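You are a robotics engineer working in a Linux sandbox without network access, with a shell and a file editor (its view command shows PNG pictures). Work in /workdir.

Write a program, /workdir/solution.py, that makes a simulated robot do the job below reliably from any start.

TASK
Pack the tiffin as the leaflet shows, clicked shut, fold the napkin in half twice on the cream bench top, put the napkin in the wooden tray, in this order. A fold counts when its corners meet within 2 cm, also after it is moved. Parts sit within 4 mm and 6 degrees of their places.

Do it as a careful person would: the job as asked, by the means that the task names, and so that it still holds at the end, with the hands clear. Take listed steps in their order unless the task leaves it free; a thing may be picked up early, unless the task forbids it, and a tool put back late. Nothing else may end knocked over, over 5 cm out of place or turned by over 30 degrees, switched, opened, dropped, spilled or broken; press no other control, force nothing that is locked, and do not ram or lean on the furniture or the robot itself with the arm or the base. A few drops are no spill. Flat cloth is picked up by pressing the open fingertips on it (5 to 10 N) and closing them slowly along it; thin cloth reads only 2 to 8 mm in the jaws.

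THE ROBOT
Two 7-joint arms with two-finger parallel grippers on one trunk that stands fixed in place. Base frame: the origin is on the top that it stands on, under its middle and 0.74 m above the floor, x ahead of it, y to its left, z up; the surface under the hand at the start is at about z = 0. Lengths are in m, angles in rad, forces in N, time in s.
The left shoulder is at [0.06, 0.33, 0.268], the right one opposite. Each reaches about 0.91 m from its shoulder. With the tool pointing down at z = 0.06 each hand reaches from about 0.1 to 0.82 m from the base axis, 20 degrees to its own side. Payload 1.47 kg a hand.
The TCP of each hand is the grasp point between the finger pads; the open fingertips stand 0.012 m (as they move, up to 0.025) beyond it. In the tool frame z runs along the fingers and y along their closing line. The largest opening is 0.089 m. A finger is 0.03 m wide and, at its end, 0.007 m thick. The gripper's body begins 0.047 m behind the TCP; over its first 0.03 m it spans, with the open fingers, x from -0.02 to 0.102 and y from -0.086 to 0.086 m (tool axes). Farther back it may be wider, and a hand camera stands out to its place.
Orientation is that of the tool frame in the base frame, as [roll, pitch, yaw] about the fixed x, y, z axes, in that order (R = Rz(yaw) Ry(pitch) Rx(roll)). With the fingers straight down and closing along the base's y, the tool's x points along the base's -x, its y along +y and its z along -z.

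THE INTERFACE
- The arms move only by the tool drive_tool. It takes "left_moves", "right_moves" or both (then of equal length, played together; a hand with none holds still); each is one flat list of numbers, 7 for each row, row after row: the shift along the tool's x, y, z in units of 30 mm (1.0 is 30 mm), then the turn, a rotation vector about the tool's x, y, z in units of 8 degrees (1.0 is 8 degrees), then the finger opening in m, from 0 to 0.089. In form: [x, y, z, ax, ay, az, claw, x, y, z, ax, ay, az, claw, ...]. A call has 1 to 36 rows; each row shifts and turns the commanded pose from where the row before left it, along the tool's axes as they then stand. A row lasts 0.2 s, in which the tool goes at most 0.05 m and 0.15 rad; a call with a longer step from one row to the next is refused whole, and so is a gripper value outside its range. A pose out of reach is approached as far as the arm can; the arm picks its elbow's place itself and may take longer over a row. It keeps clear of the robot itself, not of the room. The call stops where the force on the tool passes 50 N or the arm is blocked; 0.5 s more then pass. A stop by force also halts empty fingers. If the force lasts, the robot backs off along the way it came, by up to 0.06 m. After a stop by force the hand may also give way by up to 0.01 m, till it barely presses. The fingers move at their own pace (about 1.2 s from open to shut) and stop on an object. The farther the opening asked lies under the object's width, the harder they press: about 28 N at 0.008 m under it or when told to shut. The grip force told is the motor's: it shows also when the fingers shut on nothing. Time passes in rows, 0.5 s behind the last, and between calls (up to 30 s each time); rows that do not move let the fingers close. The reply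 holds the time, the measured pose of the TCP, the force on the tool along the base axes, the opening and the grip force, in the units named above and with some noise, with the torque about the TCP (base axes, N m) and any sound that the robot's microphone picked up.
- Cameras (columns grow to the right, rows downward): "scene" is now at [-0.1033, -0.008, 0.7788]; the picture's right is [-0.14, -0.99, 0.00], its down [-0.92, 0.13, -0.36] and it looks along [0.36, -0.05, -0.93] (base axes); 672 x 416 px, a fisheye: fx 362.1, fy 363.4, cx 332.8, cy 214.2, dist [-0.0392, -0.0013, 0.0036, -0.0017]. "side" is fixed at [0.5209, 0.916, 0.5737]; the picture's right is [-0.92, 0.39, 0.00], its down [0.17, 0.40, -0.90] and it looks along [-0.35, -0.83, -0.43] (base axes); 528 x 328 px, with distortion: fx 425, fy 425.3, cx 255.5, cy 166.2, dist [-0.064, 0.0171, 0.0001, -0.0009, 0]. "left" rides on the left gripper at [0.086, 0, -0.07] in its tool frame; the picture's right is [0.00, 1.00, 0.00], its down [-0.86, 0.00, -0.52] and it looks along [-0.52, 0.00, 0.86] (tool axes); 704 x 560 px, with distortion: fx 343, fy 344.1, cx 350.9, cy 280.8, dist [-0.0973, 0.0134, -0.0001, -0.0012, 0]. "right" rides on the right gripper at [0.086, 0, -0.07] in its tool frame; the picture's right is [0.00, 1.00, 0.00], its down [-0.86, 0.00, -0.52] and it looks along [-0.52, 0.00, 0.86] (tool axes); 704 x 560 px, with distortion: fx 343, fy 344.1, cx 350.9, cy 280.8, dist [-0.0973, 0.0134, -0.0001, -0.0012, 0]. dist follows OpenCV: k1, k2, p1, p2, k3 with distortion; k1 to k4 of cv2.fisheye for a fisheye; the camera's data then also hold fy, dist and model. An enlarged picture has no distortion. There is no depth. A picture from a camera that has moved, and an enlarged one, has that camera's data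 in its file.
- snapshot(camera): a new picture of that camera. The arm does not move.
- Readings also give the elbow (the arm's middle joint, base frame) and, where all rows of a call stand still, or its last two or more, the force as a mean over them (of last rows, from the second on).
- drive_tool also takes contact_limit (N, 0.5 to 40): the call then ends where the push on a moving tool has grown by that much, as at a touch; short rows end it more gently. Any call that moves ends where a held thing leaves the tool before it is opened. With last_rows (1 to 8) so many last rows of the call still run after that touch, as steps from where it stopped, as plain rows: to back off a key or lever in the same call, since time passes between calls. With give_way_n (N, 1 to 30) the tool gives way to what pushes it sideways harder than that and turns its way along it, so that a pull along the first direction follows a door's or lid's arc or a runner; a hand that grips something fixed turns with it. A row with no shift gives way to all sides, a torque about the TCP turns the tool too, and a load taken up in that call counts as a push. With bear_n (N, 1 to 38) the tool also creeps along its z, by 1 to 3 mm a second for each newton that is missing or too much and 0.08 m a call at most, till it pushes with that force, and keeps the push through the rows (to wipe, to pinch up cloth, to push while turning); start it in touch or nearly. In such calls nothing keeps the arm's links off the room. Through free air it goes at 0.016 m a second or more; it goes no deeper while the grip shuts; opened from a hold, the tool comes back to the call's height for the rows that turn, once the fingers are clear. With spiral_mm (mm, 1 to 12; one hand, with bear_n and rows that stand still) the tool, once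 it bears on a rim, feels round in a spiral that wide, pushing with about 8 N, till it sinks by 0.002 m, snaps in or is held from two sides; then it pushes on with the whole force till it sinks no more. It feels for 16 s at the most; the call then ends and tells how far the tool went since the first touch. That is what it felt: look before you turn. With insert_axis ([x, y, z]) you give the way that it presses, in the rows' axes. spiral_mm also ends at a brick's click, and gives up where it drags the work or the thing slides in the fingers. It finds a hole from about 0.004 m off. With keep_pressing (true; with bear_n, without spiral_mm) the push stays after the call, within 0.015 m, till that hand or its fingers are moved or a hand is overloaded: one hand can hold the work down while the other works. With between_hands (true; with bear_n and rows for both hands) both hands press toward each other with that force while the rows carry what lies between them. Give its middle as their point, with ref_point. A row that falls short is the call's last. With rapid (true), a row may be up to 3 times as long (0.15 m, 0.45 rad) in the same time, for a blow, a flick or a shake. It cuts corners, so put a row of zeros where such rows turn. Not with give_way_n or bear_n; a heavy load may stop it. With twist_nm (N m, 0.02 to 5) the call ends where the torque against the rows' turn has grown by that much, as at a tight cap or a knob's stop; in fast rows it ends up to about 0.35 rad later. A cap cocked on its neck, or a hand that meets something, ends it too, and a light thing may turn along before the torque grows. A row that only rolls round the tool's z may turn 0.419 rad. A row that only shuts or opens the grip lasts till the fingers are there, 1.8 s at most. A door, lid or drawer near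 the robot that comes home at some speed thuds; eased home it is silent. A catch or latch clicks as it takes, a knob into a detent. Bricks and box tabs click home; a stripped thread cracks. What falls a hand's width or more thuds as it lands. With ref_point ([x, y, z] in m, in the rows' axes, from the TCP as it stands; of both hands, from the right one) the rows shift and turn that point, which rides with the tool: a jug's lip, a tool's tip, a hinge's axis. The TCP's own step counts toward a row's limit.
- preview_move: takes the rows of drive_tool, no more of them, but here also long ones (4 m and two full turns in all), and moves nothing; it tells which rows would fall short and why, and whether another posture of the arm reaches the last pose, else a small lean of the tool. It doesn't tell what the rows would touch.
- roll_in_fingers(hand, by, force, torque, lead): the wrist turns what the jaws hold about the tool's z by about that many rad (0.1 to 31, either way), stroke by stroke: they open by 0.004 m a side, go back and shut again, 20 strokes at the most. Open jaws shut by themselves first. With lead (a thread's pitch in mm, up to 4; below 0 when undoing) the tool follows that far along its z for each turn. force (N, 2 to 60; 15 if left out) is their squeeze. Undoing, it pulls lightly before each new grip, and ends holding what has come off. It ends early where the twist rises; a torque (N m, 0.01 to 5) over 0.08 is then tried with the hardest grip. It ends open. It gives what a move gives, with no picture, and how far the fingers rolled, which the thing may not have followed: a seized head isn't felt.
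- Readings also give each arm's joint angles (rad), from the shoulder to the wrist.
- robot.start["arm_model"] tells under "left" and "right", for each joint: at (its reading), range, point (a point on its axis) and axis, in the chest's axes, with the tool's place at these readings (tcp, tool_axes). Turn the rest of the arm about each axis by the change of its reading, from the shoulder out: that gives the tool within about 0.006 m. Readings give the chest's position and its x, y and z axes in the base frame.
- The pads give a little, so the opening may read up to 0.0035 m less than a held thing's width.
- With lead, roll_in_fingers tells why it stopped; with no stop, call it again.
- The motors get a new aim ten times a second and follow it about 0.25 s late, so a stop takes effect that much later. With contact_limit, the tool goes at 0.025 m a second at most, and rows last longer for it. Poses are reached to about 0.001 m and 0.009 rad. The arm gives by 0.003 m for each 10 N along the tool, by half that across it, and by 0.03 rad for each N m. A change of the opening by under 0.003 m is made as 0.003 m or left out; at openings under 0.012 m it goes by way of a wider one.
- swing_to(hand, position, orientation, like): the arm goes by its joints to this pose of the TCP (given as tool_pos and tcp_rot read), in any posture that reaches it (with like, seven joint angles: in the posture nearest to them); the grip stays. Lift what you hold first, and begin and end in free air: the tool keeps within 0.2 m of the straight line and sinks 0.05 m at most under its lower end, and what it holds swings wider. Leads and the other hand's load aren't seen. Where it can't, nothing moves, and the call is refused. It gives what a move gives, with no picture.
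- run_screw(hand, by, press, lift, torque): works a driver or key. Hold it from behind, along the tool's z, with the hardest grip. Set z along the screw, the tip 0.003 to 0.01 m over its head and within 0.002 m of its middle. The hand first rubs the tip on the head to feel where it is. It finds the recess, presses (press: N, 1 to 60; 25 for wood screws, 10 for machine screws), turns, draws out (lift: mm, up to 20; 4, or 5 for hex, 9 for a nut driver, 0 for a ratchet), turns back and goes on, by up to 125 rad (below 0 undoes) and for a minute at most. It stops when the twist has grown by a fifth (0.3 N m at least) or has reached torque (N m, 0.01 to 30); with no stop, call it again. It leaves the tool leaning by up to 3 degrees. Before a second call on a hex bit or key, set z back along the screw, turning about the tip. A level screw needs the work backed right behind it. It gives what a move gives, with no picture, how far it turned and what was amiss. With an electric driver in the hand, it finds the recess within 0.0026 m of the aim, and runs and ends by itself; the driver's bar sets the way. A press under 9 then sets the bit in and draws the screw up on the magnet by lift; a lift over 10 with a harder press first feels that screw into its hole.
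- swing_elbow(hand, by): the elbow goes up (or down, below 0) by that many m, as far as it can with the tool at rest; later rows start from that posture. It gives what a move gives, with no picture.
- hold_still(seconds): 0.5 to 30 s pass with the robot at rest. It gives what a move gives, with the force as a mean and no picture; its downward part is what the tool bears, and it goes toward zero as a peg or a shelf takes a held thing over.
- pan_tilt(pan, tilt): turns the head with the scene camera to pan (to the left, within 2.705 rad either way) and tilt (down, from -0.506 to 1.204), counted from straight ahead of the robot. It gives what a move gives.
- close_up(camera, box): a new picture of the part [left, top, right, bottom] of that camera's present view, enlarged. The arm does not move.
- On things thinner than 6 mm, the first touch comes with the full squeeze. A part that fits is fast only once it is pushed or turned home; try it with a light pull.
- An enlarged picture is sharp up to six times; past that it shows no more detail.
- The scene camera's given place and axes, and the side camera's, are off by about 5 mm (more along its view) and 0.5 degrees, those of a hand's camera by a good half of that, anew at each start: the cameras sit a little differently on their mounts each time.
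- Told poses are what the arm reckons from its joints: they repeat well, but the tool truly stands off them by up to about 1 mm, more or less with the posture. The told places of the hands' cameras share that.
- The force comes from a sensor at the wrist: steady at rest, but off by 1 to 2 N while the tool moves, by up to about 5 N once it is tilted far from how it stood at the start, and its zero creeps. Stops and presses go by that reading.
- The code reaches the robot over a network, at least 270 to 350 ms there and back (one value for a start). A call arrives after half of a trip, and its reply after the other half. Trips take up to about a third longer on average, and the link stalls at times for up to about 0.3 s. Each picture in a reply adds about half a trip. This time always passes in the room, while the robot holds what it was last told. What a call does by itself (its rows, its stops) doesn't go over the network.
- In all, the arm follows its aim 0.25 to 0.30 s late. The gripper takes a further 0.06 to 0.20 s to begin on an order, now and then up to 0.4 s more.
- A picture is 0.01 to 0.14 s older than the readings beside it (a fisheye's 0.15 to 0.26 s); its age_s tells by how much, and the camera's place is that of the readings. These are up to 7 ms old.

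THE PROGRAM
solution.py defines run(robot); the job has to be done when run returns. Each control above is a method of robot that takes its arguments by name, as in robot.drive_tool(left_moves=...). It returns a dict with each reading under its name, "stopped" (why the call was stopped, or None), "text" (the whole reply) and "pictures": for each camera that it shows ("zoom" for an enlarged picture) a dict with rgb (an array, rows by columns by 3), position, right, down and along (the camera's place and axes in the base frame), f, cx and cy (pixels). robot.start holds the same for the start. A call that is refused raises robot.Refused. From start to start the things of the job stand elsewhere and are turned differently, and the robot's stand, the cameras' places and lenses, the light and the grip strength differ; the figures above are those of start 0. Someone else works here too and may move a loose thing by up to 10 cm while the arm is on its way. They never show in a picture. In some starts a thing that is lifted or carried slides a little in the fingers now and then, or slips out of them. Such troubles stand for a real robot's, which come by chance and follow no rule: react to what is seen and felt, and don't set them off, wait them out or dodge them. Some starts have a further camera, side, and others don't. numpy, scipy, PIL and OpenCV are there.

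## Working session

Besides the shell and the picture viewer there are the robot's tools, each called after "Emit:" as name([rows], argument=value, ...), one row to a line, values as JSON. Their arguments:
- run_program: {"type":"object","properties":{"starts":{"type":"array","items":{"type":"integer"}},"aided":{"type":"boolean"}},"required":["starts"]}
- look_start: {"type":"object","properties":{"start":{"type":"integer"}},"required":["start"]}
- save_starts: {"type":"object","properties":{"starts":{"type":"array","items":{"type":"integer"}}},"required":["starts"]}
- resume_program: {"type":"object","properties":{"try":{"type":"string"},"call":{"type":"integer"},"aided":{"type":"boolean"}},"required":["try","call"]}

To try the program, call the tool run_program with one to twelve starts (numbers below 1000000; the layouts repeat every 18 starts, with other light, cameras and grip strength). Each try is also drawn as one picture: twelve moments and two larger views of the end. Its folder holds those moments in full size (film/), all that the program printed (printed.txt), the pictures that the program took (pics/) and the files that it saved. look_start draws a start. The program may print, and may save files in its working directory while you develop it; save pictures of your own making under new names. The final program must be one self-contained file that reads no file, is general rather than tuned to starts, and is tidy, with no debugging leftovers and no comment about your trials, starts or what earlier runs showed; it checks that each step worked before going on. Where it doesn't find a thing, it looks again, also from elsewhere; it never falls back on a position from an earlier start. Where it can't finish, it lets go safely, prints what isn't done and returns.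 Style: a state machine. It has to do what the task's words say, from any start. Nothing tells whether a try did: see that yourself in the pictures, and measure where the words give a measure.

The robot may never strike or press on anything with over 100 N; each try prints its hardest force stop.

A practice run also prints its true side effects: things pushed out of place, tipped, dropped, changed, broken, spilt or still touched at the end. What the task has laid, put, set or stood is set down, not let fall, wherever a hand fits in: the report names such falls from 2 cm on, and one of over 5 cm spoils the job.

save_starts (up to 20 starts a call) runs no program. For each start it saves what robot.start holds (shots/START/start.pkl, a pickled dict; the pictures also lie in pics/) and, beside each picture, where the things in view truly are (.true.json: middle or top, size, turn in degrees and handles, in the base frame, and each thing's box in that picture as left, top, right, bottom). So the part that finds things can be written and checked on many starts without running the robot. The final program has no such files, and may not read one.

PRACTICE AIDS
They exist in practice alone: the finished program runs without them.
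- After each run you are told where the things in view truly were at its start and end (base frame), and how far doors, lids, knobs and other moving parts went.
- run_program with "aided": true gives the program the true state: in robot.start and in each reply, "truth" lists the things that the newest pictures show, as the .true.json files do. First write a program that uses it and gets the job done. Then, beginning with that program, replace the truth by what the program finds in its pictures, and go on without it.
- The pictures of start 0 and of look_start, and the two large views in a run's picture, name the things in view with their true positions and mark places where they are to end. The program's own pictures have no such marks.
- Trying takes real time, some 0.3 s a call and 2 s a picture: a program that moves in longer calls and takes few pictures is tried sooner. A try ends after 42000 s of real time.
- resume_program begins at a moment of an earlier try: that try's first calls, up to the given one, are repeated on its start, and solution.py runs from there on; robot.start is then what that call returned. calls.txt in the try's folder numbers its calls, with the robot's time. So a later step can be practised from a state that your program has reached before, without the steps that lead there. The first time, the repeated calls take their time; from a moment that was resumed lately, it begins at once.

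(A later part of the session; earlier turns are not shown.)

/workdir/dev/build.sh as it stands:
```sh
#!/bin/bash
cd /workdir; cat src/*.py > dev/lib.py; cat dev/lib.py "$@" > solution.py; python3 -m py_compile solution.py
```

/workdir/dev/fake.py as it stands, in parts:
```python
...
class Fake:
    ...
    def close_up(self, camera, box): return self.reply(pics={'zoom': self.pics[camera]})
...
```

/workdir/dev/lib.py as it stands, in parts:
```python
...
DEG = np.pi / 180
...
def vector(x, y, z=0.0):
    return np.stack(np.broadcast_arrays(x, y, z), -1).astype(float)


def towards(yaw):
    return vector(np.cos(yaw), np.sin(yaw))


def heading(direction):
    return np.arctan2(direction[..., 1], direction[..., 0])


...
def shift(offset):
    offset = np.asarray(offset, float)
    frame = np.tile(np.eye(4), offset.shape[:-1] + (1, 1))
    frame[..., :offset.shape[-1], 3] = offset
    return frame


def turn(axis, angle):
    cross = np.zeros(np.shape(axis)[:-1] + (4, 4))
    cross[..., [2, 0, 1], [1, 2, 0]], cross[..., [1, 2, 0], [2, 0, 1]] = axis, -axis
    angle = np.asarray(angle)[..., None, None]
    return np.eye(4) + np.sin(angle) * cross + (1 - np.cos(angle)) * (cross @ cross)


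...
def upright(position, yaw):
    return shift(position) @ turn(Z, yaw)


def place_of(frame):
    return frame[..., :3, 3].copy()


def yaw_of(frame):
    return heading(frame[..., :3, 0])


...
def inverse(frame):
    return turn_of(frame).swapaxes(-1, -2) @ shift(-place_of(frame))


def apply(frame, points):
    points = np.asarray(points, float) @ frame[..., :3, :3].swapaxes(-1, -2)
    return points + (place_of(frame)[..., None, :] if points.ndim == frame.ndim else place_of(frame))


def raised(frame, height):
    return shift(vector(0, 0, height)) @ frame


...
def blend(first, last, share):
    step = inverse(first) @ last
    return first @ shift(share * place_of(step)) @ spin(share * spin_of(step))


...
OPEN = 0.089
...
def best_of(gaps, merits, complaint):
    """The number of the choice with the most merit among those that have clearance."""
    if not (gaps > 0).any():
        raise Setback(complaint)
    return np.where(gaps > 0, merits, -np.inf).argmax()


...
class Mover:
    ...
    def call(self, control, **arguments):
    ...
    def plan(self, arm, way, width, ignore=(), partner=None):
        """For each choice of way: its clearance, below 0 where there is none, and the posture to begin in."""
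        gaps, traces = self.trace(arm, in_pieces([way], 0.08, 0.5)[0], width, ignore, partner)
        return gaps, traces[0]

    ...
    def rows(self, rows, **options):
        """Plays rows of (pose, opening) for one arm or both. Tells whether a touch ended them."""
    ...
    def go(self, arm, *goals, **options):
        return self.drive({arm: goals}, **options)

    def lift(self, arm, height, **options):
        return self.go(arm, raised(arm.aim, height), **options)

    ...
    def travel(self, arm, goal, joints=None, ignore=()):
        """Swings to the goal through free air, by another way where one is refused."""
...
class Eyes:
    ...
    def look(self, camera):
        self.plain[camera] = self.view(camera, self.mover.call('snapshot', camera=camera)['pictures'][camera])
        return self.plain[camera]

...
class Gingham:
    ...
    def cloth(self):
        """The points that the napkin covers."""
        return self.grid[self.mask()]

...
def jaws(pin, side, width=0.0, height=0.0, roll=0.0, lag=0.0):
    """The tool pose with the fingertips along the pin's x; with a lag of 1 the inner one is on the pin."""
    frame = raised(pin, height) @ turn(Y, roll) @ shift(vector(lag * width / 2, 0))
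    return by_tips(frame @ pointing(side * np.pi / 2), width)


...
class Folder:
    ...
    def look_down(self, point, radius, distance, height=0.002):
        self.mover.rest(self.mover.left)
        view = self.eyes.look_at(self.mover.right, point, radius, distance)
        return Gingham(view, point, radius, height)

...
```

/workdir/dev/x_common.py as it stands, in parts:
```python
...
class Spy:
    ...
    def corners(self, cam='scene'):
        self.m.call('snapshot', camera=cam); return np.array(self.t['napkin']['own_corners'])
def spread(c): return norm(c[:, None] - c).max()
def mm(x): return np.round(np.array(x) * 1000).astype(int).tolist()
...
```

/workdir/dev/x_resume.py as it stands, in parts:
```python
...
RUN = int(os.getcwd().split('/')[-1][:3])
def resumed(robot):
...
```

```bash
cd /workdir
cat > dev/e_c.py <<'E'
def show(tag, s, frame):
    c = apply(inverse(frame), s.corners()); print(tag, str(mm(c - c.mean(0) * [1, 1, 0])).replace(' ', ''), mm(spread(c)), end='; '); return c
def sweep(m, arm, pin, side, width, roll=0.0, force=7.5):
    at = lambda w, h: jaws(pin, side, width, h, roll=roll) @ shift(vector(0, 0)) if False else jaws(pin @ shift((w / 2, 0, 0)), side, width, h, roll)
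    m.go(arm, at(width, 0.03), at(width, 0.008), step=0.018)
    try: m.rows({arm: [(at(w, 0.008), w) for w in [width] * 8 + [*np.linspace(width, 0.012, int(width / 0.004)), 0, 0, 0]]}, bear_n=force)
    except Slipped: print('LEFT', end=' ')
    m.rows({arm: [(jaws(pin, side, 0, 0.008), 0)] * 3}); print('w', arm.width, end=' ')
def carry(m, s, f, u, v, kind, depth, lift):
    del m.room.tubes['tiffin']; arm = m.right
    K = s.corners(); u = towards(u * DEG); v = np.cross(Z, u) * v
    g = f.look_down(K.mean(0) * [1, 1, 0] - 0.075 * (u + v), 0.13, 0.28); P = g.cloth()
    lo_u, lo_v = np.quantile(P @ u, 0.004), np.quantile(P @ v, 0.004); centre = (lo_u + 0.075) * u + (lo_v + 0.075) * v
    N = upright(centre, heading(u)); show('before', s, N)
    grip = upright((-0.075 + depth, 0), np.pi) if kind == 'edge' else turn(Z, heading(np.array([1, np.cross(u, v)[2], 0]))) @ upright((-0.106 + depth, 0), np.pi)
    width = depth + 0.018
    T = m.room.tray @ turn(Z, np.arange(4) * np.pi / 2); out = (T @ grip)[:, :3, 0]
    T = T[np.argmin(out[:, 1] + (0.1 * out[:, 0] if kind != 'edge' else 0))]
    A = upright(centre, yaw_of(T)); sides = np.array([1, -1])
    stages = [(blend(N, A, k), 0.008) for k in (0.25, 0.5, 0.75, 1)] + [(blend(A, T, k), z) for k, z in ((0.15, lift * 0.8), (0.35, lift), (0.7, lift), (1, 0.014))]
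    way = [jaws(N @ grip @ shift((width / 2, 0, 0)), sides, width, z) for z in (0.1, 0.0)] + [jaws(raised(F, -F[2, 3]) @ grip, sides, 0, z) for F, z in stages]
    gaps, postures = m.plan(arm, way, width, ('tray',)); best = best_of(gaps, gaps, 'no room'); side = sides[best]
    m.grip(arm, width); m.travel(arm, way[0][best], postures[best])
    sweep(m, arm, N @ grip, side, width, 2 * DEG); show('pinched', s, N); m.call('close_up', camera='right', box=[231, 220, 471, 460])
    m.go(arm, *[w[best] for w in way[2:6]], step=0.012); show('turned', s, A)
    m.go(arm, *[w[best] for w in way[6:8]], step=0.012); f.eyes.look('scene'); f.eyes.close_up('scene', place_of(blend(A, T, 0.4)), 0.17)
    m.go(arm, *[w[best] for w in way[8:]], step=0.012); show('in', s, T)
    end = raised(T, -T[2, 3]) @ grip
    m.rows({arm: [(jaws(end @ shift((w / 2 + k, 0, 0)), side, w, 0.014), w) for w, k in ((0.012, 0), (0.02, 0), (0.025, 0), (0.025, 0), (0.025, 0.008), (0.025, 0.016))]})
    m.lift(arm, 0.1); show('done', s, T); m.grip(arm, OPEN); f.look_down(place_of(T), 0.15, 0.28)
def run(robot):
    try:
        m, s, e, f = resumed(robot); carry(m, s, f, *VARIANTS[RUN])
    except Exception: print(traceback.format_exc()[-400:])
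VARIANTS = {69: (-10, -1, 'edge', 0.028, 0.05), 70: (-10, 1, 'corner', 0.04, 0.055)}
E
dev/build.sh dev/x_common.py dev/x_resume.py dev/e_c.py
python3 dev/fake.py 1 69 "{'napkin':{'own_corners':[[0.433, -0.248, 0.001], [0.419, -0.249, 0.001], [0.403, -0.259, 0.001], [0.412, -0.261, 0.001]]}}" | sed 's/\[\[[^ ]*\]\]//g'
python3 dev/fake.py 19 70 "{'napkin':{'own_corners':[[0.429, -0.119, 0.005], [0.413, -0.117, 0.003], [0.433, -0.13, 0.001], [0.428, -0.122, 0.004]]}}" | sed 's/\[\[[^ ]*\]\]//g'
```

```text
before  32; w 0.002 pinched  32; turned  32; in  32; done  32; 
[fake: 25 calls, 31 s robot, 1 s cpu]
before  24; w 0.002 pinched  24; turned  24; in  24; done  24; 
[fake: 25 calls, 28 s robot, 0 s cpu]
```

```bash
cd /workdir && wc -l src/*.py dev/e_c.py dev/e_m3.py dev/x_common.py dev/x_resume.py && cat dev/e_c.py && cat dev/x_common.py dev/x_resume.py
```

```text
  132 src/10_base.py
  280 src/20_see.py
  404 src/30_move.py
   51 src/35_eyes.py
  125 src/45_gingham.py
  248 src/60_napkin.py
   35 dev/e_c.py
   59 dev/e_m3.py
   53 dev/x_common.py
   20 dev/x_resume.py
 1407 total
def show(tag, s, frame):
    c = apply(inverse(frame), s.corners()); print(tag, str(mm(c - c.mean(0) * [1, 1, 0])).replace(' ', ''), mm(spread(c)), end='; '); return c
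def sweep(m, arm, pin, side, width, roll=0.0, force=7.5):
    at = lambda w, h: jaws(pin, side, width, h, roll=roll) @ shift(vector(0, 0)) if False else jaws(pin @ shift((w / 2, 0, 0)), side, width, h, roll)
    m.go(arm, at(width, 0.03), at(width, 0.008), step=0.018)
    try: m.rows({arm: [(at(w, 0.008), w) for w in [width] * 8 + [*np.linspace(width, 0.012, int(width / 0.004)), 0, 0, 0]]}, bear_n=force)
    except Slipped: print('LEFT', end=' ')
    m.rows({arm: [(jaws(pin, side, 0, 0.008), 0)] * 3}); print('w', arm.width, end=' ')
def carry(m, s, f, u, v, kind, depth, lift):
    del m.room.tubes['tiffin']; arm = m.right
    K = s.corners(); u = towards(u * DEG); v = np.cross(Z, u) * v
    g = f.look_down(K.mean(0) * [1, 1, 0] - 0.075 * (u + v), 0.13, 0.28); P = g.cloth()
    lo_u, lo_v = np.quantile(P @ u, 0.004), np.quantile(P @ v, 0.004); centre = (lo_u + 0.075) * u + (lo_v + 0.075) * v
    N = upright(centre, heading(u)); show('before', s, N)
    grip = upright((-0.075 + depth, 0), np.pi) if kind == 'edge' else turn(Z, heading(np.array([1, np.cross(u, v)[2], 0]))) @ upright((-0.106 + depth, 0), np.pi)
    width = depth + 0.018
    T = m.room.tray @ turn(Z, np.arange(4) * np.pi / 2); out = (T @ grip)[:, :3, 0]
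    T = T[np.argmin(out[:, 1] + (0.1 * out[:, 0] if kind != 'edge' else 0))]
    A = upright(centre, yaw_of(T)); sides = np.array([1, -1])
    stages = [(blend(N, A, k), 0.008) for k in (0.25, 0.5, 0.75, 1)] + [(blend(A, T, k), z) for k, z in ((0.15, lift * 0.8), (0.35, lift), (0.7, lift), (1, 0.014))]
    way = [jaws(N @ grip @ shift((width / 2, 0, 0)), sides, width, z) for z in (0.1, 0.0)] + [jaws(raised(F, -F[2, 3]) @ grip, sides, 0, z) for F, z in stages]
    gaps, postures = m.plan(arm, way, width, ('tray',)); best = best_of(gaps, gaps, 'no room'); side = sides[best]
    m.grip(arm, width); m.travel(arm, way[0][best], postures[best])
    sweep(m, arm, N @ grip, side, width, 2 * DEG); show('pinched', s, N); m.call('close_up', camera='right', box=[231, 220, 471, 460])
    m.go(arm, *[w[best] for w in way[2:6]], step=0.012); show('turned', s, A)
    m.go(arm, *[w[best] for w in way[6:8]], step=0.012); f.eyes.look('scene'); f.eyes.close_up('scene', place_of(blend(A, T, 0.4)), 0.17)
    m.go(arm, *[w[best] for w in way[8:]], step=0.012); show('in', s, T)
    end = raised(T, -T[2, 3]) @ grip
    m.rows({arm: [(jaws(end @ shift((w / 2 + k, 0, 0)), side, w, 0.014), w) for w, k in ((0.012, 0), (0.02, 0), (0.025, 0), (0.025, 0), (0.025, 0.008), (0.025, 0.016))]})
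    m.lift(arm, 0.1); show('done', s, T); m.grip(arm, OPEN); f.look_down(place_of(T), 0.15, 0.28)
def run(robot):
    try:
        m, s, e, f = resumed(robot); carry(m, s, f, *VARIANTS[RUN])
    except Exception: print(traceback.format_exc()[-400:])
VARIANTS = {69: (-10, -1, 'edge', 0.028, 0.05), 70: (-10, 1, 'corner', 0.04, 0.055)}

import os
np.set_printoptions(precision=3, suppress=True, linewidth=200)
class Spy:
    def __init__(self, m, robot):
        self.t = {t['name']: t for t in robot.start.get('truth', [])}; self.m = m; call = m.call
        def spy(control, **kw):
            r = call(control, **kw)
            for t in r.get('truth', []): self.t[t['name']] = t
            if 'time_s' in r: self.time = r['time_s']
            self.text = r['text']
            return r
        m.call = spy
    def corners(self, cam='scene'):
        self.m.call('snapshot', camera=cam); return np.array(self.t['napkin']['own_corners'])
def spread(c): return norm(c[:, None] - c).max()
def mm(x): return np.round(np.array(x) * 1000).astype(int).tolist()
START = int(os.getcwd().split('start')[-1]) if 'start' in os.getcwd() else 0
def room_from_truth(room, t, packed=True):
    k = t['tiffin carrier']; C = upright([*k['centre'][:2], 0], k['yaw']*DEG) @ shift([-0.011, 0.022, 0])
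    f = lambda x, y: tuple(apply(C, [x, y, 0])[:2])
    room.tubes['carrier'] = [(*f(0, 0), -1, 0.058, 0.008), (*f(0, -0.0785), -1, 0.023, 0.012), (*f(0.0744, 0), -1, 0.013, 0.037), (*f(0.0507, 0), -1, 0.007, 0.155), (*f(-0.0507, 0), -1, 0.007, 0.155)]
    room.tubes['tiffin'] = [(*f(0, 0), -1, 0.06, 0.185), (*f(0, -0.0785), -1, 0.023, 0.045), (*f(0.0744, 0), -1, 0.015, 0.125)]
    k = t['napkin tray']; room.tray = upright([*k['top'][:2], 0], k['yaw']*DEG)
    k = t.get('yellow chopping board', {'centre': [0.3, 0.525], 'yaw': -90}); room.board = upright([*k['centre'][:2], 0], (k['yaw']+90)*DEG)
    k = t['leaflet']; room.leaflet = upright([*k['centre'][:2], 0], (k['yaw']+90)*DEG) @ shift([-0.0965, 0, 0])
    room.right = min(-0.44, room.tray[1, 3] - 0.18); room.front = t['cream bench top']['top'][0] + 0.38
    return C
def why(m, arm, goals, width, ignore=(), partner=NOBODY):
    goals = in_pieces([goals], 0.1, 0.6)[0]; out = []
    for swing in (0, 1, -1):
        joints = arm.seeds(goals[0][None], swing)
        for n, g in enumerate(goals):
            joints, ok = arm.solve(g[None], joints)
            if not ok[0]: out.append(f'ik@{n}/{len(goals)} {np.round(joints[0], 1)}'); break
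            column, upper, fore, _, hand = arm.balls(joints[0], width); links = np.vstack([upper, fore])
            terms = dict(hand=m.room.gap(hand, ignore), links=m.room.gap(links) - 0.01, self=ball_gap(hand, np.vstack([column, upper, MAST])) - 0.012, mast=ball_gap(links, MAST) - 0.015, fore=ball_gap(fore, column) + 0.01, partner=ball_gap(np.vstack([links, hand]), partner) - 0.016)
            k = min(terms, key=terms.get)
            if terms[k] < 0: out.append(f'{k}{mm(terms[k])}@{n}/{len(goals)}'); break
        else: return 'ok'
    return ','.join(out)
def setup(robot):
    m = Mover(robot); s = Spy(m, robot); e = Eyes(m); f = Folder(m, e)
    room_from_truth(m.room, s.t)
    def note(*a):
        c = s.corners() if a[0] in ('back', 'over', 'done', 'done2', 'hung', 'done3') else None
        if c is not None:
            c = apply(inverse(f.sheet), c)
            if a[0] in ('hung', 'done3'): c = c - c.mean(0)
        print(*a, *([] if c is None else [str(mm(c)).replace(' ', '')]), *([mm(spread(c))] if a[0] in ('done2', 'done3') else []), end='\n' if a[0] in ('done', 'done2', 'done3') else '; ')
        return c
    f.note = note
    return m, s, e, f
import pickle, traceback
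RUN = int(os.getcwd().split('/')[-1][:3])
def resumed(robot):
    s0 = pickle.load(open(f'/workdir/shots/{START % 18}/start.pkl', 'rb'))
    st = dict(s0); st.update({k: v for k, v in robot.start.items() if k not in ('pictures', 'truth')})
    sys_t = {}
    import glob, json
    for f in glob.glob(f'/workdir/shots/{START % 18}/pics/*.true.json'):
        for t in json.load(open(f))['things']: sys_t[t['name']] = t
    sys_t.update({t['name']: t for t in robot.start.get('truth', []) if t['name'] == 'napkin'})
    st['truth'] = list(sys_t.values()); robot.start = st
    m, s, e, f = setup(robot)
    for arm in m.arms: arm.opening = 0.0 if arm.width < 0.01 else arm.opening
    return m, s, e, f
def release(m, holds, widths, height, force=None, roll=0.0):
    m.drive({arm: [jaws(*hold, 0, height, roll)] for arm, hold in holds.items()}, step=0.01)
    opt = dict(bear_n=force) if force else {}
    m.rows({arm: [(jaws(*hold, w, height, roll), w) for w in widths] for arm, hold in holds.items()}, **opt)
    m.drive({arm: [jaws(*hold, arm.opening, 0.08, roll)] for arm, hold in holds.items()}, step=0.02)
def ramp(w): return [0, 0, 0] + list(np.arange(0.012, w, 0.006)) + [w, w, w]
```

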